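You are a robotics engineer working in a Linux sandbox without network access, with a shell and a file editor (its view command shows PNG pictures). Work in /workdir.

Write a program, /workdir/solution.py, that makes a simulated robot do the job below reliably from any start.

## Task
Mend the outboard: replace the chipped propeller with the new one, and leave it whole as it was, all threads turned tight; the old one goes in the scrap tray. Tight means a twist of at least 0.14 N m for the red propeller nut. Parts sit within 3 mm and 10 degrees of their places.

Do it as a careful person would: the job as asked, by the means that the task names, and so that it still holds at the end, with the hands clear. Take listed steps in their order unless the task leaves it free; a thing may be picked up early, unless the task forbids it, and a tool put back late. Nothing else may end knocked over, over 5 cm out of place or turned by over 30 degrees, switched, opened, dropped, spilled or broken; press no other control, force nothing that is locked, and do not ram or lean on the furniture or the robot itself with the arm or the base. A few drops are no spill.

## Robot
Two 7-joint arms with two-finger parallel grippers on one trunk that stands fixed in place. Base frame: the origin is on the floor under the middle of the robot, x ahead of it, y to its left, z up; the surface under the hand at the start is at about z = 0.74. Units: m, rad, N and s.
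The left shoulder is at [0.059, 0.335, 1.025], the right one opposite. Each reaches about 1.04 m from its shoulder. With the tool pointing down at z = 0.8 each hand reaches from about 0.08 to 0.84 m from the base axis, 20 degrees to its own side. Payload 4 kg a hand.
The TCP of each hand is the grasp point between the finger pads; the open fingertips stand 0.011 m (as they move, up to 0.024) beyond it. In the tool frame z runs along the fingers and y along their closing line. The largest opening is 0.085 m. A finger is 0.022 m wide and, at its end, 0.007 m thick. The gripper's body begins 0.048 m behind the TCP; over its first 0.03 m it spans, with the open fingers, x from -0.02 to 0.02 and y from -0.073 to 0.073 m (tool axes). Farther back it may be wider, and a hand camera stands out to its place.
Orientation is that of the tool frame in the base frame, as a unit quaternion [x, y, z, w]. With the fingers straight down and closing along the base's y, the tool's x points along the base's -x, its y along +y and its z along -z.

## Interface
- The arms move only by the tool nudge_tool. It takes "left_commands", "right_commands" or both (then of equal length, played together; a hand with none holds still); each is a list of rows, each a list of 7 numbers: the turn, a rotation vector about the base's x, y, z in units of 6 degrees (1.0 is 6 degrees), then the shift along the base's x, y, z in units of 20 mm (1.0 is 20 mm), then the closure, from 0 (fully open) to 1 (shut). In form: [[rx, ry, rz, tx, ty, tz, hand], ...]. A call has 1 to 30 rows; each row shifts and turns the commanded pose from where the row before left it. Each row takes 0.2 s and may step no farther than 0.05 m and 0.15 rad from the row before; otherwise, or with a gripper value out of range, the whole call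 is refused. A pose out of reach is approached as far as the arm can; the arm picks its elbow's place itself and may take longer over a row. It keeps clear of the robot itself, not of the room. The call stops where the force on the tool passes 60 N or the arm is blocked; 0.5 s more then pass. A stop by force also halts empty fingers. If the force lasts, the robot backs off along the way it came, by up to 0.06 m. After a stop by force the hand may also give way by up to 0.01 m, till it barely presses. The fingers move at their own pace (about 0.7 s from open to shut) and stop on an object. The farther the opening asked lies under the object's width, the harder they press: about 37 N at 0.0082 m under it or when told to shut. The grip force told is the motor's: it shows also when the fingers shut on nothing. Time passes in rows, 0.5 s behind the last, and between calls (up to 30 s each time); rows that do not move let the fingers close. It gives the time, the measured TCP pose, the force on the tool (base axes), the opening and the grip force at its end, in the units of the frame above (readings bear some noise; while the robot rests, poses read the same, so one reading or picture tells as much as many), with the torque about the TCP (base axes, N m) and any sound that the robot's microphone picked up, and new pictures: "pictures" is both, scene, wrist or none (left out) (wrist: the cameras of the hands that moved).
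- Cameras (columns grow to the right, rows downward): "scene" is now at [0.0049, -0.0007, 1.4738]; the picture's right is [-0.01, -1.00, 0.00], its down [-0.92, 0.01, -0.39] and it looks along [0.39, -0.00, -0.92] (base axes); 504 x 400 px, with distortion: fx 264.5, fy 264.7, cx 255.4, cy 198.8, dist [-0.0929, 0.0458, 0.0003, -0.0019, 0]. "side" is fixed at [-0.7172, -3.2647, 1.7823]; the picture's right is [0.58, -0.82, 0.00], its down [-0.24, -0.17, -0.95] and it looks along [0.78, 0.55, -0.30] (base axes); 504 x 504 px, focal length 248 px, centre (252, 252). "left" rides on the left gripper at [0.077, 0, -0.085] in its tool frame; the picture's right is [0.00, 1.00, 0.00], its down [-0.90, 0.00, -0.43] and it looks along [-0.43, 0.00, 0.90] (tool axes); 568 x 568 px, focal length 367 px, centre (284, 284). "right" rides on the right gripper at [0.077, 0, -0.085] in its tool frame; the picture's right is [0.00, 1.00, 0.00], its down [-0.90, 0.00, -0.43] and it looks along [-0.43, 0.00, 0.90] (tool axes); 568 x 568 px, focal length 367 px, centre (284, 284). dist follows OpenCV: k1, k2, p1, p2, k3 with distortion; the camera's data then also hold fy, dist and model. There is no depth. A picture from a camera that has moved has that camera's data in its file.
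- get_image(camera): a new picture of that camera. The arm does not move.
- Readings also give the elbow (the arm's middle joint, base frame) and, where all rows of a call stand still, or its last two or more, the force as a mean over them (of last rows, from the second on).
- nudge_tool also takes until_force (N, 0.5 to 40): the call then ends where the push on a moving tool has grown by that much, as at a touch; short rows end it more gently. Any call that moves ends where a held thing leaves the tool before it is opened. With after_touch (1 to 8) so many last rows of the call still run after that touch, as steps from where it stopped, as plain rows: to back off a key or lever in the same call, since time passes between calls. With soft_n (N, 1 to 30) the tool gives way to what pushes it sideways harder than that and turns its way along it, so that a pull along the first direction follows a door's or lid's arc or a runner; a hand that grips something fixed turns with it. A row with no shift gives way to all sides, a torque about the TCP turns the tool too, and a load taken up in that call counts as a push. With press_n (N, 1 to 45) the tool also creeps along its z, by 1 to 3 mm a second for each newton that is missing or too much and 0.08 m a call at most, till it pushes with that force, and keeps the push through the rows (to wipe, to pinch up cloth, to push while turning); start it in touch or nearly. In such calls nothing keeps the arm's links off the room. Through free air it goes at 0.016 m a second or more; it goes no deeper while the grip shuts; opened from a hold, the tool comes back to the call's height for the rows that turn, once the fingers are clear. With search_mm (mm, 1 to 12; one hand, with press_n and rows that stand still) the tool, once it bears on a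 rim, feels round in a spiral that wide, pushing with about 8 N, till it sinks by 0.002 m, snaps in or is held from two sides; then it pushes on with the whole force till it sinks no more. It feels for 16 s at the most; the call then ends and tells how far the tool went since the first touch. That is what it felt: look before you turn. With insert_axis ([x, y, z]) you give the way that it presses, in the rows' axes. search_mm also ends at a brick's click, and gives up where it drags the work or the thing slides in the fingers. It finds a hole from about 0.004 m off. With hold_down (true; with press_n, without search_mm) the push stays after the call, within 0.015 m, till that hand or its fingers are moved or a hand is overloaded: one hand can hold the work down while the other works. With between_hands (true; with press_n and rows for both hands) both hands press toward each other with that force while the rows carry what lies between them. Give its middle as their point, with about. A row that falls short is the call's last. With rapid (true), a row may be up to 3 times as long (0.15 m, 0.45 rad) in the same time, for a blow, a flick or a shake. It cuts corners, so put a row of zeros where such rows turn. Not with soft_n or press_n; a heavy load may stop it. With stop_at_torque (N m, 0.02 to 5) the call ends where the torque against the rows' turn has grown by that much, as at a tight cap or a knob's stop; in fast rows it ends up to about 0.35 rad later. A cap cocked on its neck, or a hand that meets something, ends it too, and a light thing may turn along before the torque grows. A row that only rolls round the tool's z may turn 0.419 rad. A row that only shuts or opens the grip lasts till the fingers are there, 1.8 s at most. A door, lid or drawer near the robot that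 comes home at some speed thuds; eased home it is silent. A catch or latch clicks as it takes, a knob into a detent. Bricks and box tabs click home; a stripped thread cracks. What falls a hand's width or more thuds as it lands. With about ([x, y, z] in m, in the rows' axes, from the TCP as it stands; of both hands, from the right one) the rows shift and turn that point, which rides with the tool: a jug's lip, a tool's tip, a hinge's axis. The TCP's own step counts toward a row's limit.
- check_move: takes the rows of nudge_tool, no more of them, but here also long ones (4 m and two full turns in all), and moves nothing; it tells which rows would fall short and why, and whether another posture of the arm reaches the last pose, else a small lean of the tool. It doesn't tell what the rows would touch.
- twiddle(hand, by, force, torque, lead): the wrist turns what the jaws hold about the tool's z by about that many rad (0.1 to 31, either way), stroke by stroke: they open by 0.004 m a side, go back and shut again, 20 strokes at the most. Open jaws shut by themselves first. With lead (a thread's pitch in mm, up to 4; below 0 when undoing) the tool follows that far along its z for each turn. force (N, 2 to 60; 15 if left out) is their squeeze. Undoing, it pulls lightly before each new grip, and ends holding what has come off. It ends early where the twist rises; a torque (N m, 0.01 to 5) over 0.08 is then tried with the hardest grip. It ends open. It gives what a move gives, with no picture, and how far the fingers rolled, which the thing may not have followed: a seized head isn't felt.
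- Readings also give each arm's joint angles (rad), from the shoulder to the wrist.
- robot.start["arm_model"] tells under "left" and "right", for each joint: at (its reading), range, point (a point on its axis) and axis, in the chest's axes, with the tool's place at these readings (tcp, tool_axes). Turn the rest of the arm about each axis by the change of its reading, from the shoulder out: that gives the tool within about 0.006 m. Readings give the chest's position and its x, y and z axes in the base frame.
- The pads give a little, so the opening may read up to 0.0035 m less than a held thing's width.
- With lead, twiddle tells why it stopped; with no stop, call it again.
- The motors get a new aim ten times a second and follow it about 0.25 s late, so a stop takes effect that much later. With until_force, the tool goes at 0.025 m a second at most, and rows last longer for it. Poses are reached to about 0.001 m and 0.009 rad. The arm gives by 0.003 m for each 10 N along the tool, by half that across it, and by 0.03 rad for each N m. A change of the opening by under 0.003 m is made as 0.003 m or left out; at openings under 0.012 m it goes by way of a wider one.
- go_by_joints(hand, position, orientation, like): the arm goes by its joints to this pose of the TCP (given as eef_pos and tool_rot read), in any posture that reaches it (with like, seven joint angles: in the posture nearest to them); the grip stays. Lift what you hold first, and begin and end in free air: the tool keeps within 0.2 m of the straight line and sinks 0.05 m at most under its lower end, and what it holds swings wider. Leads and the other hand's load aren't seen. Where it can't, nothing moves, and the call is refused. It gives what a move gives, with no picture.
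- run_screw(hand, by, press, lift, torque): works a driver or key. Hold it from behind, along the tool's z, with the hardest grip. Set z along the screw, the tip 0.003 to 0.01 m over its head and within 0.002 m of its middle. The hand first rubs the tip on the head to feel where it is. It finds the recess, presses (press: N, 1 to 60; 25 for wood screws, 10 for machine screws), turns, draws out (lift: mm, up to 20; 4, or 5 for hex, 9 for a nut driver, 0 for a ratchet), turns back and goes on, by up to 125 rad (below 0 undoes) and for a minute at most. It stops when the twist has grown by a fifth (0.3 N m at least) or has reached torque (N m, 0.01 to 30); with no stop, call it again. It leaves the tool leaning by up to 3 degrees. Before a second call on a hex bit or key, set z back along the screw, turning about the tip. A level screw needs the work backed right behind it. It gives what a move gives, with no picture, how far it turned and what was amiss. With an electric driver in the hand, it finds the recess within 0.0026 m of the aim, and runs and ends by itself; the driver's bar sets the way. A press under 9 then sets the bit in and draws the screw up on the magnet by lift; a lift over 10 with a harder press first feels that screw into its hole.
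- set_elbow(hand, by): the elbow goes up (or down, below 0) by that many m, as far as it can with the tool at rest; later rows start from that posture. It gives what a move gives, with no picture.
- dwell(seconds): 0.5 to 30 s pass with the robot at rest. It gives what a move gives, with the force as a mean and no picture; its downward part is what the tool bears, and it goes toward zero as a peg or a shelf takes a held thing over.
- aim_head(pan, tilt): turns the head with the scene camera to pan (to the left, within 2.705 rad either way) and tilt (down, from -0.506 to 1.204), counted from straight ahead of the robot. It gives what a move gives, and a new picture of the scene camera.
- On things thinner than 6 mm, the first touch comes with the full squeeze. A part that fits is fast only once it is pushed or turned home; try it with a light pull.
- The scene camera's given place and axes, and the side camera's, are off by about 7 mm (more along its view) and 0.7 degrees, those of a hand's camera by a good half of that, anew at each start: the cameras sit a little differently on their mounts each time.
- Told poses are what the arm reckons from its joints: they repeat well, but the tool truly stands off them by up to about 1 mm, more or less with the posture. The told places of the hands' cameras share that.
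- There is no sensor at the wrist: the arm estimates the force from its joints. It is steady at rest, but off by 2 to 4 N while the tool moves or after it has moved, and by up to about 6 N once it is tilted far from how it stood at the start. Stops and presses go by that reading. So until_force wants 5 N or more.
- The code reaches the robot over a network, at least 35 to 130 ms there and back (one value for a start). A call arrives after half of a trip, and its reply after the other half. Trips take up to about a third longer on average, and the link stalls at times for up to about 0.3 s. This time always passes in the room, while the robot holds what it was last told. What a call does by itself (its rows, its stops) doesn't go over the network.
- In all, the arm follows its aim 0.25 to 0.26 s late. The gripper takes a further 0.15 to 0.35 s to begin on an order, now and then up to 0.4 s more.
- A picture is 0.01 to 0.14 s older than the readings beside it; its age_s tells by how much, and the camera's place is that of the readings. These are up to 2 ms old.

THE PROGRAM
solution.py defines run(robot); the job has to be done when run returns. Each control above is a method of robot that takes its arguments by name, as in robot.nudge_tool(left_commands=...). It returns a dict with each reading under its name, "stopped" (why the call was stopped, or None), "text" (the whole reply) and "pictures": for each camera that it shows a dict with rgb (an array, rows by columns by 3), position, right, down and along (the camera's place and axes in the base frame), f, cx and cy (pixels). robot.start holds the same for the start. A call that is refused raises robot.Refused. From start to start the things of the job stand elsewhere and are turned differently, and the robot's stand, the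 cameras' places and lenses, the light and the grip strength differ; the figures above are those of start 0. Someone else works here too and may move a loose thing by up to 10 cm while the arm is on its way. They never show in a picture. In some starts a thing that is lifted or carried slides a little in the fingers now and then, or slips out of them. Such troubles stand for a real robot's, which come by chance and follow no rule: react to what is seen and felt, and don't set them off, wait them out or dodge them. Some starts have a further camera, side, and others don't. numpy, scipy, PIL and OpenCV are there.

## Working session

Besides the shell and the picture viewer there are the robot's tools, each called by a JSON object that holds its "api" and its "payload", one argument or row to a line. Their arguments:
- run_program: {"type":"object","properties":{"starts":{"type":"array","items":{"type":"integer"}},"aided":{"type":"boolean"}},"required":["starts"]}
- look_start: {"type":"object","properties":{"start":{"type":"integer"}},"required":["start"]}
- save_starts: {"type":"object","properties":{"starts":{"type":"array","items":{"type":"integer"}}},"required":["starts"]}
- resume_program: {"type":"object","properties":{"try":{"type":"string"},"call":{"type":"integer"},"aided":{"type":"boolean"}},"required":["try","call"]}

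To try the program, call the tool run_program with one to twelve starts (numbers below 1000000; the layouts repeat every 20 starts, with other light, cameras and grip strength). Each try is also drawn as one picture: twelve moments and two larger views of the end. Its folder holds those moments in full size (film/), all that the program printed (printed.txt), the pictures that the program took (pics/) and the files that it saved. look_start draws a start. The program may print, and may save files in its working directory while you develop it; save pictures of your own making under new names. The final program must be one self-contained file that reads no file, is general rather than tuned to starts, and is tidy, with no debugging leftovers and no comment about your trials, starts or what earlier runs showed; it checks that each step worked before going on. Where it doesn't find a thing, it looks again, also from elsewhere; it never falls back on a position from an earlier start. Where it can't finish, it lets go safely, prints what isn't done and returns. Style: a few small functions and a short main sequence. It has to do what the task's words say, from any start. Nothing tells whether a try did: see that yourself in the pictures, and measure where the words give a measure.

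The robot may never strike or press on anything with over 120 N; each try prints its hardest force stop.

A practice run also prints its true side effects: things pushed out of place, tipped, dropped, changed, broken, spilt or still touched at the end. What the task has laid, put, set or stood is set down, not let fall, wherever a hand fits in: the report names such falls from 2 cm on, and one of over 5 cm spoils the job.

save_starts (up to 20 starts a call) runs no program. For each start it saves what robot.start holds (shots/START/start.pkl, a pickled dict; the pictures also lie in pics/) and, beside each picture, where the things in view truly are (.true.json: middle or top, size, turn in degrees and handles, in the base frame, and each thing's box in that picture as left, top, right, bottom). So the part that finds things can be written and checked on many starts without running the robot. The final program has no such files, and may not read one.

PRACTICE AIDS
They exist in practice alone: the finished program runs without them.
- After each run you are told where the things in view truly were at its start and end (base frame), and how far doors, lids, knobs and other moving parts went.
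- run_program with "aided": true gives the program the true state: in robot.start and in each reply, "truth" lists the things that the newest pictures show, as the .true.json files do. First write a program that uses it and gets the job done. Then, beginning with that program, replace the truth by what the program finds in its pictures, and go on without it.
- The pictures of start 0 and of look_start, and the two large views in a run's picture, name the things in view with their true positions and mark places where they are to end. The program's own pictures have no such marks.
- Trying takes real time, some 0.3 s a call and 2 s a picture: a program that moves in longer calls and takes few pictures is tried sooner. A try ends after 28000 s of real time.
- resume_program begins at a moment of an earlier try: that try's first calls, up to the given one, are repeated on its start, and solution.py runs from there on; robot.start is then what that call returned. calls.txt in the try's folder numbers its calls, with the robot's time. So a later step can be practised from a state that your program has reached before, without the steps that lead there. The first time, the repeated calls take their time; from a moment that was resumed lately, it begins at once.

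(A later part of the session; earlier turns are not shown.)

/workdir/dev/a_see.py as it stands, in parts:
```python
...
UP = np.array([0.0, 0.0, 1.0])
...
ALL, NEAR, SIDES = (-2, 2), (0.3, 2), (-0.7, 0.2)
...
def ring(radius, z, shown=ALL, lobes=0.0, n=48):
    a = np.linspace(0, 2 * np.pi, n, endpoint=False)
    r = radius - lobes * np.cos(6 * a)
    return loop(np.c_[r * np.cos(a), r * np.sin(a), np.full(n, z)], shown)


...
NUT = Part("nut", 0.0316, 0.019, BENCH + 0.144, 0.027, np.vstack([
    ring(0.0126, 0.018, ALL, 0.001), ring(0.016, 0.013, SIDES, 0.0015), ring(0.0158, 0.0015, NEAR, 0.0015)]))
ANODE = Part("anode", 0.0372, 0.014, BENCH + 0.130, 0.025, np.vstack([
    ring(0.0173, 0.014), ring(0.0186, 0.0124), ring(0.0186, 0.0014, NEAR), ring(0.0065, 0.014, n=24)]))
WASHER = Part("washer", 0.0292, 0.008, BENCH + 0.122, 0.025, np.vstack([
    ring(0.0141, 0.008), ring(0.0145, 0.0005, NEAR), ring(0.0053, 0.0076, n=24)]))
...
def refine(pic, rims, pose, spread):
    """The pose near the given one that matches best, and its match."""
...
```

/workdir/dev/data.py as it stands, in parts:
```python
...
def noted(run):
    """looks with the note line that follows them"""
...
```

View /workdir/m0.png

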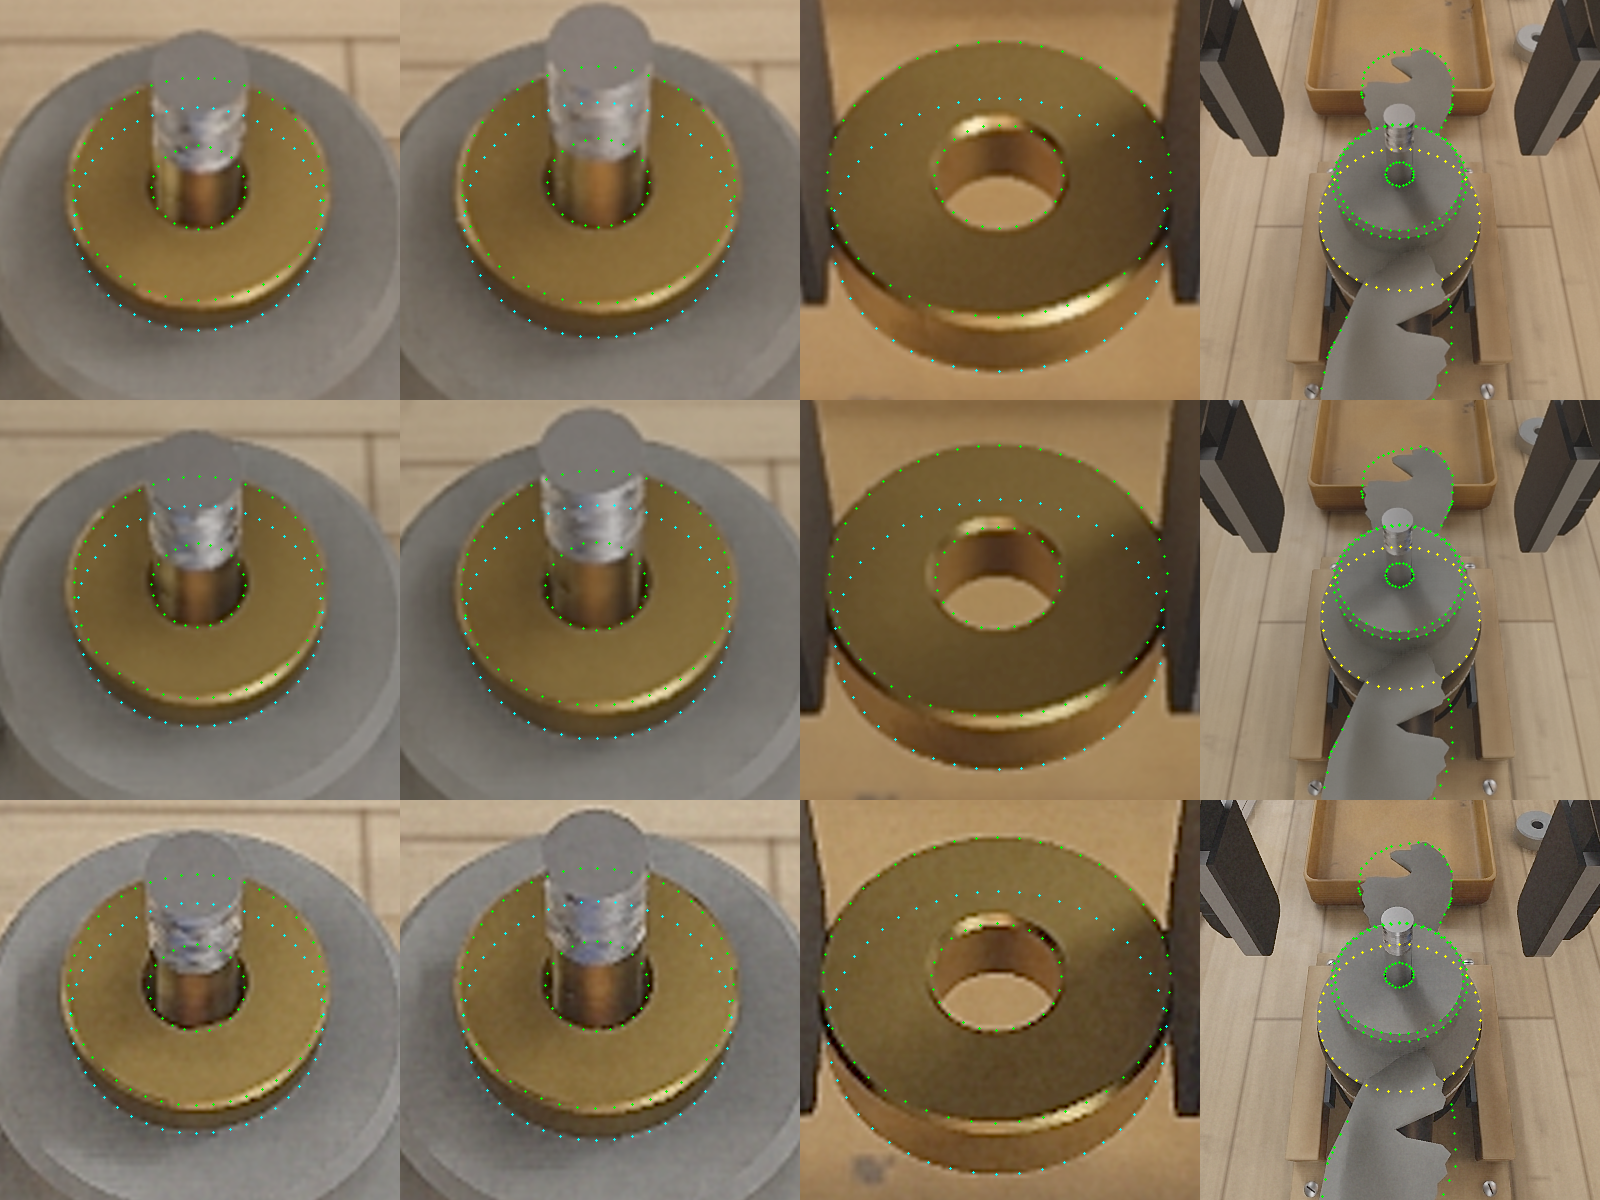

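```bash
cd /workdir/dev; nproc; cat > tune5.py <<'E'
from data import *
from a_see import *
from multiprocessing import Pool
cv2.setNumThreads(1)
np.set_printoptions(suppress=True,linewidth=200)
FAR=(-2,0.1)
M={'washer':{'old':WASHER.rims,
 'a':np.vstack([ring(0.0139,0.008,FAR),ring(0.0146,0.0072,SIDES),ring(0.0146,0.0008,NEAR),ring(0.0055,0.0076,n=24)]),
 'b':np.vstack([ring(0.0139,0.008,FAR),ring(0.0146,0.0072,(-0.7,2)),ring(0.0146,0.0008,(0,2)),ring(0.0056,0.0078,(0,2))]),
 'c':np.vstack([ring(0.0146,0.0072,(-2,0.3)),ring(0.0146,0.0008,(0,2)),ring(0.0056,0.0078,(0,2))]),
 },
 'anode':{'old':ANODE.rims,
 'a':np.vstack([ring(0.0173,0.014),ring(0.0186,0.0126,(-0.7,2)),ring(0.0186,0.0014,(0,2)),ring(0.0065,0.014,n=24)]),
 'b':np.vstack([ring(0.0174,0.014),ring(0.0187,0.0126),ring(0.0187,0.0014,(0,2)),ring(0.0066,0.014,n=24)])},
 'nut':{'old':NUT.rims}}
K={'washer':('thruwas',WASHER),'anode':('zincano',ANODE),'nut':('propnut',NUT)}
def job(run):
    out=[]
    for p in noted(run):
        if p['part'] in K and p['what']!='sight':
            k,part=K[p['part']]
            if k not in p['T']: continue
            c,yaw,_=p['T'][k]; t=c-UP*part.height/2
            if abs(t[2]-part.seat)<0.001: t[2]=part.seat
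            for name,rims in M[p['part']].items():
                q,s=refine(p,rims,np.r_[t,np.radians(yaw+90),0,0],[0.002,0.002,0.002,0.02,0,0])
                q2,s2=refine(p,rims,np.r_[t,np.radians(yaw+90),0,0],[0.002,0.002,0,0.02,0.05,0.05])
                out.append((p['part'],name,p['what'],(q[2]-t[2])*1000,s,np.degrees(np.hypot(*q2[4:])),(q2[0]-t[0])*1000))
    return out
if __name__=='__main__':
    R=sum(Pool(6).map(job,[f'012_start{i}' for i in range(6)]),[])
    for part in M:
        for name in M[part]:
            for what in ('shaft','near','held'):
                A=np.array([r[3:] for r in R if r[:3]==(part,name,what)]); print(part,name,what,len(A),'dz,score,tilt,dx',A.mean(0).round(2),'sd',A.std(0).round(2))
E
OMP_NUM_THREADS=1 python3 tune5.py
```

```text
2
washer old shaft 8 dz,score,tilt,dx [4.4  0.56 6.66 0.44] sd [0.8  0.02 0.85 0.65]
washer old near 8 dz,score,tilt,dx [3.65 0.56 6.16 0.3 ] sd [0.8  0.02 0.6  0.61]
washer old held 21 dz,score,tilt,dx [-0.66  0.6   2.35 -0.42] sd [0.71 0.07 1.78 0.54]
washer a shaft 8 dz,score,tilt,dx [3.39 0.53 6.27 0.55] sd [1.08 0.02 1.11 0.66]
washer a near 8 dz,score,tilt,dx [2.66 0.54 4.03 0.27] sd [0.62 0.02 0.98 0.64]
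washer a held 21 dz,score,tilt,dx [-0.08  0.54  1.87 -0.3 ] sd [0.66 0.05 0.88 0.59]
washer b shaft 8 dz,score,tilt,dx [2.92 0.64 3.42 0.38] sd [0.57 0.03 0.99 0.63]
washer b near 8 dz,score,tilt,dx [2.28 0.64 2.33 0.14] sd [0.48 0.02 0.71 0.64]
washer b held 21 dz,score,tilt,dx [ 0.08  0.6   1.43 -0.31] sd [0.85 0.06 0.62 0.53]
washer c shaft 8 dz,score,tilt,dx [1.86 0.63 3.18 0.13] sd [0.77 0.04 0.79 0.65]
washer c near 8 dz,score,tilt,dx [ 1.4   0.63  2.56 -0.03] sd [0.69 0.02 1.14 0.69]
washer c held 21 dz,score,tilt,dx [-0.65  0.6   1.57 -0.38] sd [0.82 0.08 0.77 0.56]
anode old shaft 6 dz,score,tilt,dx [1.3  0.5  2.27 0.38] sd [0.43 0.02 1.42 0.63]
anode old near 6 dz,score,tilt,dx [0.87 0.51 1.09 0.14] sd [0.4  0.03 0.63 0.59]
anode old held 24 dz,score,tilt,dx [-0.39  0.58  0.62 -0.3 ] sd [0.4  0.03 0.35 0.71]
anode a shaft 6 dz,score,tilt,dx [1.76 0.5  2.52 0.4 ] sd [0.25 0.02 1.53 0.61]
anode a near 6 dz,score,tilt,dx [1.16 0.5  1.94 0.24] sd [0.37 0.02 1.49 0.67]
anode a held 24 dz,score,tilt,dx [-0.45  0.56  0.59 -0.31] sd [0.38 0.03 0.39 0.72]
anode b shaft 6 dz,score,tilt,dx [0.28 0.5  1.8  0.23] sd [0.61 0.02 1.36 0.63]
anode b near 6 dz,score,tilt,dx [0.03 0.51 0.96 0.  ] sd [0.46 0.02 0.76 0.6 ]
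anode b held 24 dz,score,tilt,dx [-0.98  0.57  0.84 -0.43] sd [0.39 0.03 0.38 0.7 ]
nut old shaft 6 dz,score,tilt,dx [-0.04  0.59  0.96  0.13] sd [0.38 0.02 0.38 0.75]
nut old near 6 dz,score,tilt,dx [-0.08  0.57  0.66 -0.07] sd [0.42 0.02 0.22 0.8 ]
nut old held 24 dz,score,tilt,dx [-0.51  0.57  0.91 -0.08] sd [0.46 0.03 0.45 0.72]
```

```bash
cd /workdir/dev; ls -la; cat a_see.py
```

```text
total 40844
drwxr-xr-x 2 agent agent     4096 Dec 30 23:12 .
drwxr-xr-x 7 agent agent     4096 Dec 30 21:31 ..
-rw-r--r-- 1 agent agent    12138 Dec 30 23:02 a_see.py
-rw-r--r-- 1 agent agent     6867 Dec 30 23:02 b_move.py
-rw-r--r-- 1 agent agent 41661409 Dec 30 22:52 ba.pkl
-rw-r--r-- 1 agent agent     2110 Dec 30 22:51 ba.py
-rw-r--r-- 1 agent agent     2346 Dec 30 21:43 base.py
-rw-r--r-- 1 agent agent     2058 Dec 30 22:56 blade.py
-rw-r--r-- 1 agent agent     8102 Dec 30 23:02 c_job.py
-rw-r--r-- 1 agent agent      561 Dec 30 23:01 cal2.py
-rw-r--r-- 1 agent agent     1553 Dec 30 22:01 cord.py
-rw-r--r-- 1 agent agent     1572 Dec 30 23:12 data.py
-rw-r--r-- 1 agent agent     3616 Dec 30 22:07 duck.py
-rw-r--r-- 1 agent agent      958 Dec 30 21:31 e1.py
-rw-r--r-- 1 agent agent      159 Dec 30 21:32 e2.py
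-rw-r--r-- 1 agent agent      955 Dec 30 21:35 e3.py
-rw-r--r-- 1 agent agent      442 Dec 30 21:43 e4.py
-rw-r--r-- 1 agent agent     1872 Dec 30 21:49 e5.py
-rw-r--r-- 1 agent agent      161 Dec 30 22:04 e6.py
-rw-r--r-- 1 agent agent     4575 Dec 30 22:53 fit.py
-rw-r--r-- 1 agent agent     1275 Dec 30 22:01 geo.py
-rw-r--r-- 1 agent agent     2813 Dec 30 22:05 headcal.py
-rw-r--r-- 1 agent agent      814 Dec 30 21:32 mont.py
-rw-r--r-- 1 agent agent     1133 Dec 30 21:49 ortho.py
-rw-r--r-- 1 agent agent     1613 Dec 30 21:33 rope.py
-rw-r--r-- 1 agent agent      278 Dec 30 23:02 show.py
-rw-r--r-- 1 agent agent      947 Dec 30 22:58 t1.py
-rw-r--r-- 1 agent agent      700 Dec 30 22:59 t2.py
-rw-r--r-- 1 agent agent      708 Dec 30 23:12 t3.py
-rw-r--r-- 1 agent agent     1323 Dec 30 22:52 tune2.py
-rw-r--r-- 1 agent agent     1576 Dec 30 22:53 tune3.py
-rw-r--r-- 1 agent agent      855 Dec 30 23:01 tune4.py
-rw-r--r-- 1 agent agent     1911 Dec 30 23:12 tune5.py
-rw-r--r-- 1 agent agent     1566 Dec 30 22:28 tune_nut.py
-rw-r--r-- 1 agent agent     2176 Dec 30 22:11 z_log.py
"""Replace the outboard's chipped propeller.

The right hand strips the shaft, parks the small parts on the bench and scraps the old
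propeller; the left hand fits the new one; the right hand builds the stack up again.
A pose is [x, y, z, yaw, pitch, roll] of the middle of a part's underside.
"""
from collections import namedtuple

import cv2
import numpy as np
from scipy.optimize import least_squares
from scipy.spatial.transform import Rotation as Rot

BENCH = 0.74
TRAY_FLOOR = BENCH + 0.003
SHAFT_TIP = BENCH + 0.154
CARRY = SHAFT_TIP + 0.015       # height of a carried part's underside
CORD_END = 1.41                 # a pull cord hangs down to here, beside the left arm
PITCH_MM = 1.5
GOOD = 0.42                     # a match from here on is the part itself
TRIES = 5
QUARTER = np.pi / 2
UP = np.array([0.0, 0.0, 1.0])


class Trouble(Exception):
    """A step did not work and cannot be made up for."""


# ---------------------------------------------------------------- the parts

ALL, NEAR, SIDES = (-2, 2), (0.3, 2), (-0.7, 0.2)


def loop(points, shown=ALL):
    """An edge as rows of point, tangent, and the range of cosines toward the camera in which it shows."""
    tangents = np.roll(points, -1, 0) - np.roll(points, 1, 0)
    tangents /= np.linalg.norm(tangents, axis=1)[:, None]
    return np.c_[points, tangents, np.tile(shown, (len(points), 1))]


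def ring(radius, z, shown=ALL, lobes=0.0, n=48):
    a = np.linspace(0, 2 * np.pi, n, endpoint=False)
    r = radius - lobes * np.cos(6 * a)
    return loop(np.c_[r * np.cos(a), r * np.sin(a), np.full(n, z)], shown)


def outline(corners, shown=ALL, between=3):
    corners = np.array(corners) / 1000
    at = np.arange(len(corners) * between) / between
    return loop(np.transpose([np.interp(at, range(len(corners)), c, period=len(corners)) for c in corners.T]), shown)


def rectangle(x, y, z, shown=ALL):
    return outline([(x, y, z), (-x, y, z), (-x, -y, z), (x, -y, z)], shown, between=16)


BLADE = outline([(43, -18.6, 4), (57.5, -25, 4), (63, -27, 4.6), (79, -28, 7), (90, -21.3, 11.6), (92, -10.3, 14.6),
                 (84.3, 3.6, 18.4), (77, 11.4, 21), (65, 17.7, 23), (50, 18, 25.4), (44, 16.7, 26.6)])[1:-3]

# seat: height of the underside on the shaft; hold: height of the TCP over the underside.
Part = namedtuple("Part", "name width height seat hold rims")
NUT = Part("nut", 0.0316, 0.019, BENCH + 0.144, 0.027, np.vstack([
    ring(0.0126, 0.018, ALL, 0.001), ring(0.016, 0.013, SIDES, 0.0015), ring(0.0158, 0.0015, NEAR, 0.0015)]))
ANODE = Part("anode", 0.0372, 0.014, BENCH + 0.130, 0.025, np.vstack([
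    ring(0.0173, 0.014), ring(0.0186, 0.0124), ring(0.0186, 0.0014, NEAR), ring(0.0065, 0.014, n=24)]))
WASHER = Part("washer", 0.0292, 0.008, BENCH + 0.122, 0.025, np.vstack([
    ring(0.0141, 0.008), ring(0.0145, 0.0005, NEAR), ring(0.0053, 0.0076, n=24)]))
NEW = Part("new propeller", 0.0512, 0.034, BENCH + 0.088, 0.040, np.vstack([
    ring(0.0236, 0.034), ring(0.0256, 0.032), ring(0.0362, 0.002, (-0.4, 2)), ring(0.0053, 0.034, n=24),
    BLADE, BLADE * [-1, -1, 1, -1, -1, 1, 1, 1]]))
OLD = NEW._replace(name="chipped propeller")
TRAY = np.vstack([rectangle(124, 74, 30), rectangle(122, 72, 0, NEAR)])


# ---------------------------------------------------------------- cameras

def corrected(pic, fix):
    """The picture with its camera shifted and turned by the error of its mount."""
    axes = np.array([pic["right"], pic["down"], pic["along"]]).T
    right, down, along = (axes @ Rot.from_rotvec(fix[3:]).as_matrix()).T
    return dict(pic, position=pic["position"] + axes @ fix[:3], right=right, down=down, along=along)


def project(pic, points):
    d = np.asarray(points) - pic["position"]
    depth = np.maximum(d @ pic["along"], 1e-3)
    x, y = d @ pic["right"] / depth, d @ pic["down"] / depth
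    if "dist" in pic:
        k1, k2, p1, p2, k3 = pic["dist"]
        r = x * x + y * y
        gain = 1 + k1 * r + k2 * r ** 2 + k3 * r ** 3
        x, y = (x * gain + 2 * p1 * x * y + p2 * (r + 2 * x * x),
                y * gain + 2 * p2 * x * y + p1 * (r + 2 * y * y))
    return np.stack([pic["f"] * x + pic["cx"], pic.get("fy", pic["f"]) * y + pic["cy"]], -1)


def on_plane(pic, pixel, z):
    lens = np.array([[pic["f"], 0, pic["cx"]], [0, pic.get("fy", pic["f"]), pic["cy"]], [0, 0, 1]])
    dist = np.array(pic.get("dist", np.zeros(5)), float)
    x, y = cv2.undistortPoints(np.array([[pixel]], float), lens, dist)[0, 0]
    ray = x * pic["right"] + y * pic["down"] + pic["along"]
    return pic["position"] + ray * (z - pic["position"][2]) / ray[2]


def sample(image, pixels):
    return cv2.remap(image, pixels.astype(np.float32), None, cv2.INTER_LINEAR)


def calibrate(sightings, z, sideways, lengthways):
    """From (picture, point) sightings of one point at height z, which are good to these shares
    of their range: the mount's error, the point's x and y, and the worst miss in such shares."""
    def misses(v):
        rows = [v[:6] / [0.004, 0.004, 0.008, 0.008, 0.008, 0.008]]
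        for pic, seen in sightings:
            true, point = corrected(pic, v[:6]), np.r_[v[6:], z]
            rows += [(project(true, point) - project(pic, seen)) / pic["f"] / sideways,
                     [np.log(np.linalg.norm(point - true["position"]) / np.linalg.norm(seen - pic["position"])) / lengthways]]
        return np.concatenate(rows)
    best = least_squares(misses, np.r_[np.zeros(6), sightings[0][1][:2]], x_scale=0.01, loss="soft_l1", f_scale=2)
    print('   cal', (best.x[:6] * 1000).round(1), best.x[6:].round(4), best.fun[6:].round(1))  #DEV
    return best.x[:6], best.x[6:], np.abs(best.fun[6:]).max()


# ---------------------------------------------------------------- finding things

def edges(pic, blur):
    """The structure tensor of the picture's colour edges."""
    light = cv2.GaussianBlur(np.log(pic["rgb"].astype(np.float32) + 25), (0, 0), blur)
    gy, gx = np.gradient(light * blur, axis=(0, 1))
    return np.dstack([(gx * gx).sum(2), (gx * gy).sum(2), (gy * gy).sum(2)])


def placed(rims, poses):
    turn = Rot.from_euler("ZYX", poses[:, 3:]).as_matrix().transpose(0, 2, 1)
    return rims[:, :3] @ turn + poses[:, None, :3], rims[:, 3:6] @ turn


def match(pic, tensor, rims, poses):
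    """For each pose, from 0 to 1, how well the rims lie on edges of the picture."""
    points, tangents = placed(rims, poses)
    pixels = project(pic, points)
    run = project(pic, points + 0.0005 * tangents) - pixels
    tx, ty = np.moveaxis(run / (np.linalg.norm(run, axis=-1, keepdims=True) + 1e-9), -1, 0)
    xx, xy, yy = np.moveaxis(sample(tensor, pixels), -1, 0)
    across = np.clip(xx * ty * ty - 2 * xy * tx * ty + yy * tx * tx, 0, None)
    strength = np.clip(np.sqrt(across) - np.sqrt(np.clip(xx + yy - across, 0, None)), 0, None)
    out, view = (points - poses[:, None, :3])[..., :2], (pic["position"] - points)[..., :2]
    facing = (out * view).sum(-1) / (np.linalg.norm(out, axis=-1) * np.linalg.norm(view, axis=-1) + 1e-9)
    weight = np.clip(4 * np.minimum(facing - rims[:, 6], rims[:, 7] - facing), 0, 1)
    return (weight * strength / (strength + 0.08)).sum(1) / weight.sum(1)


def refine(pic, rims, pose, spread):
    """The pose near the given one that matches best, and its match."""
    rng = np.random.default_rng(0)
    cov = np.diag(np.square(spread))
    for blur in (2.0, 1.3, 0.9):
        tensor = edges(pic, blur)
        for _ in range(6):
            poses = rng.multivariate_normal(pose, cov, 400, check_valid="ignore")
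            scores = match(pic, tensor, rims, poses)
            best = poses[np.argsort(scores)[-40:]]
            pose, cov = best.mean(0), 0.25 * cov + np.cov(best.T)
    return pose, scores.max()


def search(pic, rims, near, reach, step=0.002, lean=0.0):
    """The best pose, and its match, with x, y, z and yaw within their reach of this one."""
    offsets = [np.arange(-r, r + 1e-6, s) for r, s in zip([*reach, 0, 0], [step, step, step, 0.1, 1, 1])]
    poses = near + np.stack(np.meshgrid(*offsets), -1).reshape(-1, 6)
    tensor, hub = edges(pic, 2.0), rims[np.hypot(rims[:, 0], rims[:, 1]) < 0.04]
    chunks = np.array_split(poses, len(poses) // 2000 + 1)
    scores = np.concatenate([match(pic, tensor, hub if len(hub) else rims, chunk) for chunk in chunks])
    spread, found = [*np.minimum(reach[:3], step), 0.03, lean, lean], []
    for _ in range(3):
        pose = poses[scores.argmax()]
        scores[np.linalg.norm(poses[:, :3] - pose[:3], axis=1) < 2.5 * step] = 0
        turned = pose + np.outer(np.arange(-QUARTER, QUARTER, 0.04), [0, 0, 0, 1, 0, 0])
        found.append(refine(pic, rims, turned[match(pic, tensor, rims, turned).argmax()], spread))
    return max(found, key=lambda fit: fit[1])


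def tint(pic, part, pose):
    """Log red over green and green over blue on the part's top."""
    top = placed(ring(0.32 * part.width, part.height), pose[None])[0]
    light = np.log(sample(pic["rgb"].astype(np.float32), project(pic, top))[0] + 8)
    return np.median(-np.diff(light), axis=0)


def red_spots(pic, z):
    """The middles of the red patches that have about the nut's size, were they at this height."""
    r, g, b = cv2.GaussianBlur(pic["rgb"].astype(np.float32), (0, 0), 0.7).transpose(2, 0, 1)
    red = ((r > 1.7 * g + 4) & (g - b < 0.25 * (r - b))).astype(np.uint8)
    red = cv2.morphologyEx(red, cv2.MORPH_OPEN, np.ones((3, 3)))
    spots = []
    for contour in cv2.findContours(red, cv2.RETR_EXTERNAL, cv2.CHAIN_APPROX_NONE)[0]:
        m = cv2.moments(cv2.convexHull(contour))
        if m["m00"] > 20:
            spot = on_plane(pic, (m["m10"] / m["m00"], m["m01"] / m["m00"]), z)
            ray = spot - pic["position"]
            depth = ray @ pic["along"]
            size = (2 * np.sqrt(m["m00"] / np.pi) + 1) / pic["f"] * np.sqrt(abs(depth) ** 3 / np.linalg.norm(ray))
            if depth > 0 and 0.026 < size < 0.045:
                spots.append(spot)
    return spots


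def cord_line(pic):
    """The upright plane through the camera and the tan cord as (normal, offset), if it shows."""
    bearings = np.arctan2(pic["along"][1], pic["along"][0]) + np.radians(np.arange(-46, 46, 0.1))
    b, rise = np.meshgrid(bearings, np.radians(np.arange(36)))
    rays = np.stack([np.cos(b), np.sin(b), np.tan(rise)], -1)
    rgb = sample(pic["rgb"].astype(np.float32), project(pic, pic["position"] + rays))
    warm = np.median(rgb[..., 0] - rgb[..., 2], axis=0)
    ridge = warm[25:-25] - np.maximum(warm[:-50], warm[50:])
    k = np.argmax(ridge)
    if ridge[k] < 12:
        return None
    weights = np.clip((warm[k:k + 51] - warm[k + 25]) / ridge[k] + 0.7, 0, 0.4)
    bearing = np.average(bearings[k:k + 51], weights=weights)
    normal = np.array([-np.sin(bearing), np.cos(bearing)])
    return np.r_[normal, normal @ pic["position"][:2]]


def survey(robot):
    """With the head camera: its mount's error, the nut on the outboard, and the cord (or None)."""
    def views(*aims):
        return [robot.aim_head(pan=pan, tilt=tilt)["pictures"]["scene"] for pan, tilt in aims]
    z = NUT.seat + NUT.height / 2
    pics = [robot.start["pictures"]["scene"]] + views((-0.75, 1.0), (0.0, 0.5), (0.75, 1.0))
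    spots = [(pic, spot) for pic in pics for spot in red_spots(pic, z) if abs(spot[1]) < 0.4 and 0.25 < spot[0] < 0.85]
    groups = [[(pic, spot) for pic, spot in spots if np.linalg.norm(spot - other) < 0.045] for _, other in spots]
    groups = [group for group in groups if len(group) > 1]
    if not groups:
        raise Trouble("the red nut is nowhere to be seen")
    nearest = min(groups, key=lambda group: np.mean([spot[0] for _, spot in group]) - 0.01 * len(group))
    fix, nut, _ = calibrate(nearest, z, 0.0012, np.inf)
    lines = [cord_line(corrected(pic, fix)) for pic in views((1.5, 0.0), (1.1, 0.0), (0.7, 0.0), (0.3, 0.0))]
    lines = np.array([line for line in lines if line is not None])
    cord = np.linalg.lstsq(lines[:, :2], lines[:, 2], rcond=None)[0] if len(lines) > 1 else None
    robot.aim_head(pan=0.0, tilt=1.0)
    print('   nut', nut, 'cord', None if cord is None else (cord - nut).round(3))  #DEV
    return fix, nut, cord
```

```bash
cd /workdir/dev; cat b_move.py; cat c_job.py; cat z_log.py
```

```text
# ---------------------------------------------------------------- moving

def upright(yaw):
    """Fingers straight down; at yaw 0 they close along y."""
    return Rot.from_euler("z", yaw) * Rot.from_quat([0, 1, 0, 0])


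def wrapped(angle, period):
    return (angle + period / 2) % period - period / 2


class Hand:
    """One arm with its camera. Its wrist turns freely toward yaws of the sign of `side`."""

    def __init__(self, robot, name):
        self.robot, self.name = robot, name
        self.side = 1 if name == "left" else -1
        self.state = robot.start
        self.opening = 0.085
        self.fix = np.zeros(6)
        self.shaft = None

    def read(self, key):
        return np.array(self.state[f"{self.name}_{key}"])

    @property
    def pos(self):
        return self.read("eef_pos")

    @property
    def rot(self):
        return Rot.from_quat(self.read("tool_rot"))

    @property
    def yaw(self):
        x, about = self.rot.apply([-1, 0, 0]), self.side * (2.5 - self.read("joint angles")[6])
        return about + wrapped(np.arctan2(x[1], x[0]) - about, 2 * np.pi)

    def look(self):
        reply = self.robot.get_image(camera=self.name)
        self.reply = reply  #DEV
        return corrected(reply["pictures"][self.name], self.fix)

    def play(self, turn, shift, shares, **options):
        """Turn and shift the tool, each row making its share of the way. Tells why it stopped."""
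        closure = float(np.clip(1 - self.opening / 0.085, 0, 1))
        whole = np.r_[np.divide(turn, np.radians(6)), np.divide(shift, 0.02)]
        rows = [[*(share * whole).tolist(), closure] for share in shares]
        for k in range(0, len(rows), 30):
            self.state = self.robot.nudge_tool(**{f"{self.name}_commands": rows[k:k + 30]}, **options)
            if self.state["stopped"]:
                return self.state["stopped"]
        return None

    def glide(self, shift, turn=np.zeros(3), step=0.035):
        n = int(1.3 * max(np.linalg.norm(shift) / step, np.linalg.norm(turn) / 0.14)) + 1
        pace = np.minimum(1.0, 1.4 * np.sin(np.pi * (np.arange(n) + 0.5) / n))
        return self.play(turn, shift, [*(pace / pace.sum()), 0])

    def go(self, pos, yaw=None, lean=Rot.identity(), within=0.004):
        """Move in free air, and correct what is left over until the TCP is within so much."""
        yaw = self.yaw if yaw is None else yaw
        goal = lean * upright(yaw)
        for _ in range(5):
            spin = (yaw - self.yaw) * UP
            stopped = self.glide(pos - self.pos, spin + (Rot.from_rotvec(-spin) * goal * self.rot.inv()).as_rotvec())
            miss = max(np.linalg.norm(pos - self.pos), 0.06 * (goal * self.rot.inv()).magnitude())
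            if stopped or miss < within:
                break
        if miss > 0.01:
            raise Trouble(f"the {self.name} hand did not get to {np.round(pos, 3)}: {stopped}")

    def lower(self, z, force=6):
        """Go straight down to this height; true if something is met on the way."""
        n = min(30, int(abs(self.pos[2] - z) / 0.002) + 1)
        return bool(self.play(np.zeros(3), (z - self.pos[2]) * UP, [1 / n] * n, until_force=force))

    def rise(self, z, step=0.02):
        if z > self.pos[2]:
            self.glide((z - self.pos[2]) * UP, step=step)

    def grip(self, opening):
        self.opening = opening
        self.play(np.zeros(3), np.zeros(3), [0])

    def twiddle(self, by, torque):
        self.state = self.robot.twiddle(hand=self.name, by=by, force=30, lead=float(np.sign(by)) * PITCH_MM, torque=torque)
        self.opening = 0 if self.read("gripper_force") > 5 else float(self.read("grip_width"))
        return self.state["stopped"] or ""

    def holds(self, part):
        return self.opening == 0 and abs(self.read("grip_width") - part.width) < 0.003

    def rest(self):
        self.rise(0.96)
        self.go(np.array([0.42, self.shaft[1] + self.side * 0.35, 0.99]), self.side * 0.5)


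def posture(start, tcp, yaw, elbow, near):
    """The left arm's joint angles that put the upright tool and the elbow at these places."""
    model = start["arm_model"]["left"]

    def misses(q):
        turn, shift, joints = np.eye(3), np.array(start["chest position"]), []
        for angle, at, point, axis in zip(q, model["at"], model["point"], model["axis"]):
            joints.append(turn @ point + shift)
            turn = turn @ Rot.from_rotvec((angle - at) * np.array(axis)).as_matrix()
            shift = joints[-1] - turn @ point
        axes = turn @ np.transpose(model["tool_axes"]) - upright(yaw).as_matrix()
        return np.r_[turn @ model["tcp"] + shift - tcp, 0.3 * axes.ravel(), 0.05 * (joints[3] - elbow), 0.001 * (q - near)]
    low, high = [-1.7, 0.03, -3, 0.1, -3, -2, -3], [1.7, 2.1, 3, 2.5, 3, 2, 3]
    return least_squares(misses, np.clip(near, low, high), bounds=(low, high)).x


def duck(left, cord):
    """Swing the left elbow away from the cord, stretch the arm and pass it under the cord's end."""
    start = left.robot.start
    shoulder, elbow, wrist = (np.array(start["arm_model"]["left"]["point"]) + start["chest position"])[[1, 3, 5]]
    upper, fore, hand = np.linalg.norm(elbow - shoulder), np.linalg.norm(wrist - elbow), wrist - left.pos

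    def elbow_circle(wrist):
        span = np.linalg.norm(wrist - shoulder)
        along = (wrist - shoulder) / span
        outward = np.cross(UP, along) / np.linalg.norm(along[:2])
        reach = (upper ** 2 - fore ** 2 + span ** 2) / (2 * span)
        return shoulder + reach * along, np.sqrt(upper ** 2 - reach ** 2) * np.array([np.cross(along, outward), outward])
    centre, (top, outward) = elbow_circle(wrist)
    swing = np.arctan2((elbow - centre) @ outward, (elbow - centre) @ top)
    away = 1 if cord is None else -np.sign((cord - elbow[:2]) @ outward[:2])
    stretched = [shoulder[0] + 0.61, shoulder[1] - 0.08, CORD_END - 0.04]
    keys = [[*wrist, swing], [*wrist[:2], min(wrist[2], CORD_END - 0.05), 0.7 * away],
            [*stretched, 0.9 * away], [*stretched, 1.1], [0.45, 0.36, CORD_END - 0.11, 1.2]]
    vias = np.concatenate([np.linspace(a, b, n + 1)[1:] for a, b, n in zip(keys, keys[1:], (4, 2, 2, 1))])
    for k, (*wrist, swing) in enumerate(vias):
        centre, axes = elbow_circle(np.array(wrist))
        tcp, yaw = wrist - hand, min(0.3 * (k + 1), 0.9)
        q = posture(start, tcp, yaw, centre + [np.cos(swing), np.sin(swing)] @ axes, left.read("joint angles"))
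        left.state = left.robot.go_by_joints(hand="left", position=tcp.tolist(),
                                             orientation=upright(yaw).as_quat().tolist(), like=q.tolist())
        print('   want', q.round(2), 'got', left.read('joint angles'), left.read('elbow'))  #DEV
        if left.state["stopped"]:
            raise Trouble(f"the left arm did not get past the cord: {left.state['stopped']}")



# ---------------------------------------------------------------- looking

def note(hand, what, part, pic, pose, score):  #DEV
    T = [t for t in hand.reply.get('truth', []) if 'centre' in t and t['name'].endswith(part.name)]  #DEV
    up = Rot.from_euler("ZYX", pose[3:]).apply(UP)  #DEV
    err = T and (((pose[:3] + up * part.height / 2 - T[0]['centre']) * 1000).round(1).tolist(), 'yaw', T[0]['yaw'], 'tilt', T[0]['tilt'])  #DEV
    print('  ', what, part.name, round(score, 2), 'tcp', (hand.rot.inv().apply(pose[:3] - hand.pos) * 1000).round(1), 'z', round(pose[2], 4), 'yaw', np.degrees(pose[3]).round(), 'tilt', np.degrees(np.arccos(up[2])).round(1), 'tint', tint(pic, part, pose).round(2), 'err', err)  #DEV


def sight_shaft(hand, guess):
    """Look at the nut from several sides, which tells the camera's error and where the shaft is."""
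    sightings = []
    for back, z, turn in ((0.03, 0.98, 0), (0.03, 0.98, 1), (0, 0.92, 1), (0, 0.92, 0.5), (0, 0.92, 0)):
        hand.go(np.array([guess[0] - back, guess[1], z]), hand.side * turn * QUARTER)
        pic = hand.look()
        pose, score = search(pic, NUT.rims, np.r_[guess, NUT.seat, 0, 0, 0], (0.02, 0.02, 0.02, 0))
        note(hand, 'sight', NUT, pic, pose, score)  #DEV
        if score > GOOD:
            sightings.append((pic, pose[:3] + NUT.height / 2 * UP))
    if len(sightings) < 4:
        raise Trouble(f"the {hand.name} camera does not show the nut on the shaft")
    hand.fix, hand.shaft, _ = calibrate(sightings, NUT.seat + NUT.height / 2, 0.003, 0.01)


def sighted(hand, part, near, reach, lean=0.0, what='look'):
    """The part's pose in a new picture, or None."""
    pic = hand.look()
    pose, score = search(pic, part.rims, near, reach, lean=lean)
    note(hand, what, part, pic, pose, score)  #DEV
    return pose if score > GOOD else None


def on_shaft(hand, part):
    """The part's pose if it is on the shaft."""
    for z, yaw in ((0.94, 0), (0.94, hand.side * 0.8)):
        hand.rise(z)
        hand.go(np.r_[hand.shaft, z], yaw)
        play = (SHAFT_TIP - part.seat) / 2
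        pose = sighted(hand, part, np.r_[hand.shaft, part.seat + play, 0, 0, 0], (0.001, 0.001, play + 0.002, 0), what='shaft')
        if pose is not None:
            return pose
    return None


def on_bench(hand, part, near):
    """Look for the part on the bench, from one place after another."""
    for dx, dy in ((0, 0), (0, 0.12), (0, -0.12), (-0.08, 0), (0.1, 0)):
        x, y = near[0] + dx, near[1] + dy
        hand.rise(0.95)
        hand.go(np.array([min(x, hand.shaft[0] + 0.06), y, 0.95]), 0)
        pose = sighted(hand, part, np.array([x, y, BENCH, 0, 0, 0]), (0.14, 0.14, 0, 0), what='bench')
        if pose is not None:
            return pose
    raise Trouble(f"the {part.name} is nowhere to be seen")


def in_hand(hand, part):
    if not hand.holds(part):
        return None
    return sighted(hand, part, np.r_[hand.pos - hand.hold * UP, hand.yaw, 0, 0], (0.01, 0.001, 0, 0), lean=0.05, what='held')


def find_tray(robot, head, near):
    for pan, tilt in ((-0.4, 1.0), (0.0, 1.0), (-0.7, 0.8)):
        pic = corrected(robot.aim_head(pan=pan, tilt=tilt)["pictures"]["scene"], head)
        pose, score = search(pic, TRAY, np.r_[near, BENCH, QUARTER, 0, 0], (0.15, 0.15, 0, 0.6), step=0.005)
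        print('   tray', round(score, 2), pose.round(3))  #DEV
        if score > GOOD:
            return pose
    raise Trouble("the scrap tray is nowhere to be seen")


# ---------------------------------------------------------------- handling

def grip_yaw(hand, part, pose):
    """The fingers close on the nut's lobes and across a propeller's blades."""
    if part is NUT:
        return wrapped(pose[3], np.pi / 3)
    if part is OLD or part is NEW:
        return wrapped(pose[3] - hand.side * 1.2, np.pi) + hand.side * 1.2
    return 0.0


def grasp(hand, part, pose):
    """Come down on the part, look once more and grip it; false if it is not in the fingers then."""
    hand.opening = part.width + 0.024
    yaw = grip_yaw(hand, part, pose)
    hand.go(np.r_[pose[:2], hand.pos[2]], yaw)
    hand.go(pose[:3] + (part.hold + 0.035) * UP)
    pose = sighted(hand, part, pose, (0.008, 0.008, 0, 0), what='near')
    if pose is None:
        return False
    hand.go(pose[:3] + (part.hold + 0.03) * UP, yaw, within=0.0008)
    if not hand.lower(pose[2] + part.hold):
        hand.grip(0)
        hand.hold = hand.pos[2] - pose[2]
    if in_hand(hand, part) is None:
        hand.grip(part.width + 0.024)
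        return False
    return True


def carry(hand, part, xy, yaw):
    """Lift the part over the shaft's tip and bring it there. Its pose then, or None if it is lost."""
    hand.rise(CARRY + hand.hold, step=0.01)
    if in_hand(hand, part) is None:
        return None
    if hand.pos[0] > hand.shaft[0] + 0.03:
        hand.go(np.r_[hand.shaft[0], hand.pos[1:]])
    hand.go(np.r_[xy, CARRY + hand.hold], yaw)
    return in_hand(hand, part)


def set_down(hand, part, z):
    hand.go(np.r_[hand.pos[:2], z + hand.hold + 0.015])
    in_hand(hand, part)  #DEV
    hand.lower(z + hand.hold - 0.01)
    hand.grip(part.width + 0.02)
    hand.rise(0.95)


def unscrew(hand):
    for _ in range(8):
        hand.twiddle(-25, 0.6)
        if hand.holds(NUT):
            hand.hold = NUT.hold + 0.002
            return
    raise Trouble("the nut does not come off")


def take_off(hand, part, xy, yaw):
    """Bring the top part of the stack over this place."""
    for _ in range(TRIES):
        pose = on_shaft(hand, part)
        if pose is None:
            pose = on_bench(hand, part, hand.pos)
        if grasp(hand, part, pose):
            if part is NUT and pose[2] > BENCH + 0.1:
                unscrew(hand)
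            if carry(hand, part, xy, yaw) is not None:
                return
            print('LOST', part.name)  #DEV
    raise Trouble(f"the {part.name} is not off")


def thread(hand, part, pose):
    """Lower the held part over the shaft; true if it gets down to its seat, the nut to the tip."""
    bottom = SHAFT_TIP if part is NUT else part.seat
    yaw = hand.yaw + (wrapped(QUARTER - pose[3], np.pi) if part is NEW else 0)
    hand.go(hand.pos + np.r_[hand.shaft, SHAFT_TIP + 0.004] - pose[:3], yaw, within=0.0007)
    hand.lower(bottom + hand.hold - 0.004, force=8)
    print('   above seat', round(hand.pos[2] - hand.hold - bottom, 4))  #DEV
    return hand.pos[2] - hand.hold < bottom + 0.002


def put_on(hand, part, near):
    for _ in range(TRIES):
        near = on_bench(hand, part, near)
        if not grasp(hand, part, near):
            print('MISSED', part.name)  #DEV
            continue
        pose = carry(hand, part, hand.shaft, QUARTER if part is NEW else 0)
        if pose is None:
            print('LOST', part.name)  #DEV
            continue
        if not thread(hand, part, pose):
            in_hand(hand, part)  #DEV
            raise Trouble(f"the {part.name} does not go on")
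        if part is NUT:
            for _ in range(6):
                if "torque" in hand.twiddle(25, 0.25):
                    break
        hand.grip(part.width + 0.02)
        pose = on_shaft(hand, part)
        return
    raise Trouble(f"the {part.name} is not on")


def run(robot):
    left, right = Hand(robot, "left"), Hand(robot, "right")
    head, nut, cord = survey(robot)
    right.go(np.array([0.42, nut[1] - 0.35, 1.08]), -0.5)
    duck(left, cord)
    sight_shaft(left, nut)
    left.rest()
    sight_shaft(right, nut)
    parking = {part.name: right.shaft + [-0.125, -0.13 - 0.09 * k] for k, part in enumerate((NUT, ANODE, WASHER))}
    for part in (NUT, ANODE, WASHER):
        take_off(right, part, parking[part.name], 0)
        set_down(right, part, BENCH)
    tray = find_tray(robot, head, right.shaft + [0, -0.26])
    take_off(right, OLD, tray[:2], -QUARTER)
    tray = find_tray(robot, head, tray[:2])
    set_down(right, OLD, TRAY_FLOOR)
    right.rest()
    put_on(left, NEW, left.shaft + [0.02, 0.24])
    left.rest()
    for part in (WASHER, ANODE, NUT):
        put_on(right, part, parking[part.name])
    right.rest()

import sys as _sys, json as _json
class _Log:
    def __init__(s, robot):
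        s._r = robot; s.start = robot.start; s.Refused = robot.Refused; s.n = 0
    def __getattr__(s, name):
        f = getattr(s._r, name)
        def call(**kw):
            r = f(**kw); s.n += 1
            h = kw.get('hand') or kw.get('camera') or ('left' if 'left_commands' in kw else 'right')
            if h == 'scene' or name == 'aim_head': print(f'#{s.n}', name, kw); return r
            o = {k: v for k, v in kw.items() if k not in ('left_commands', 'right_commands', 'hand', 'like', 'position', 'orientation', 'camera')}
            if name == 'get_image':
                T = [(t['name'].split()[-2][:4] + t['name'].split()[-1][:3], t['centre'], t['yaw'], t['tilt']) for t in r.get('truth', []) if 'centre' in t and 'leaflet' not in t['name'] and any(w in t['name'] for w in ('prop', 'anode', 'washer', 'tray'))]
                print(f'#{s.n} look {h[0]}', r['pictures'][h]['position'].tolist(), 'TRUTH', _json.dumps(T))
            else:
                e = (Rot.from_quat(r[h + '_tool_rot']) * Rot.from_quat([0, 1, 0, 0]).inv()).as_euler('ZYX', degrees=True).round(1)
                x = [l for l in r['text'].split('\n') if ':' not in l[:34] and 'joints allow' not in l or l.startswith(('sound', 'heard', 'hardest', 'fingers', 'strokes', 'search'))]
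                print(f'#{s.n} t{r["clock"]:.0f}', name[:7], h[0], o or '', r[h + '_eef_pos'], e, 'F', r[h + '_wrist_force'], 'w', r[h + '_grip_width'], r[h + '_gripper_force'], 'E', r[h + '_elbow'][2], ('STOP ' + r['stopped'][:110]) if r['stopped'] else '', [l[:150] for l in x if l != r['stopped']] or '')
            return r
        return call
_run = run
def run(robot):
    out = _sys.stdout
    np.set_printoptions(suppress=True, linewidth=200)
    with open('log.txt', 'w') as f:
        _sys.stdout = f
        try:
            _run(_Log(robot))
        except Exception:
            import traceback; traceback.print_exc(file=f)
        finally:
            _sys.stdout = out
    L = open('log.txt').read().split('\n')
    print('\n'.join(l[:160] for l in L if l and (l[0] not in '# ' or l.startswith('  File')))[-700:])
```

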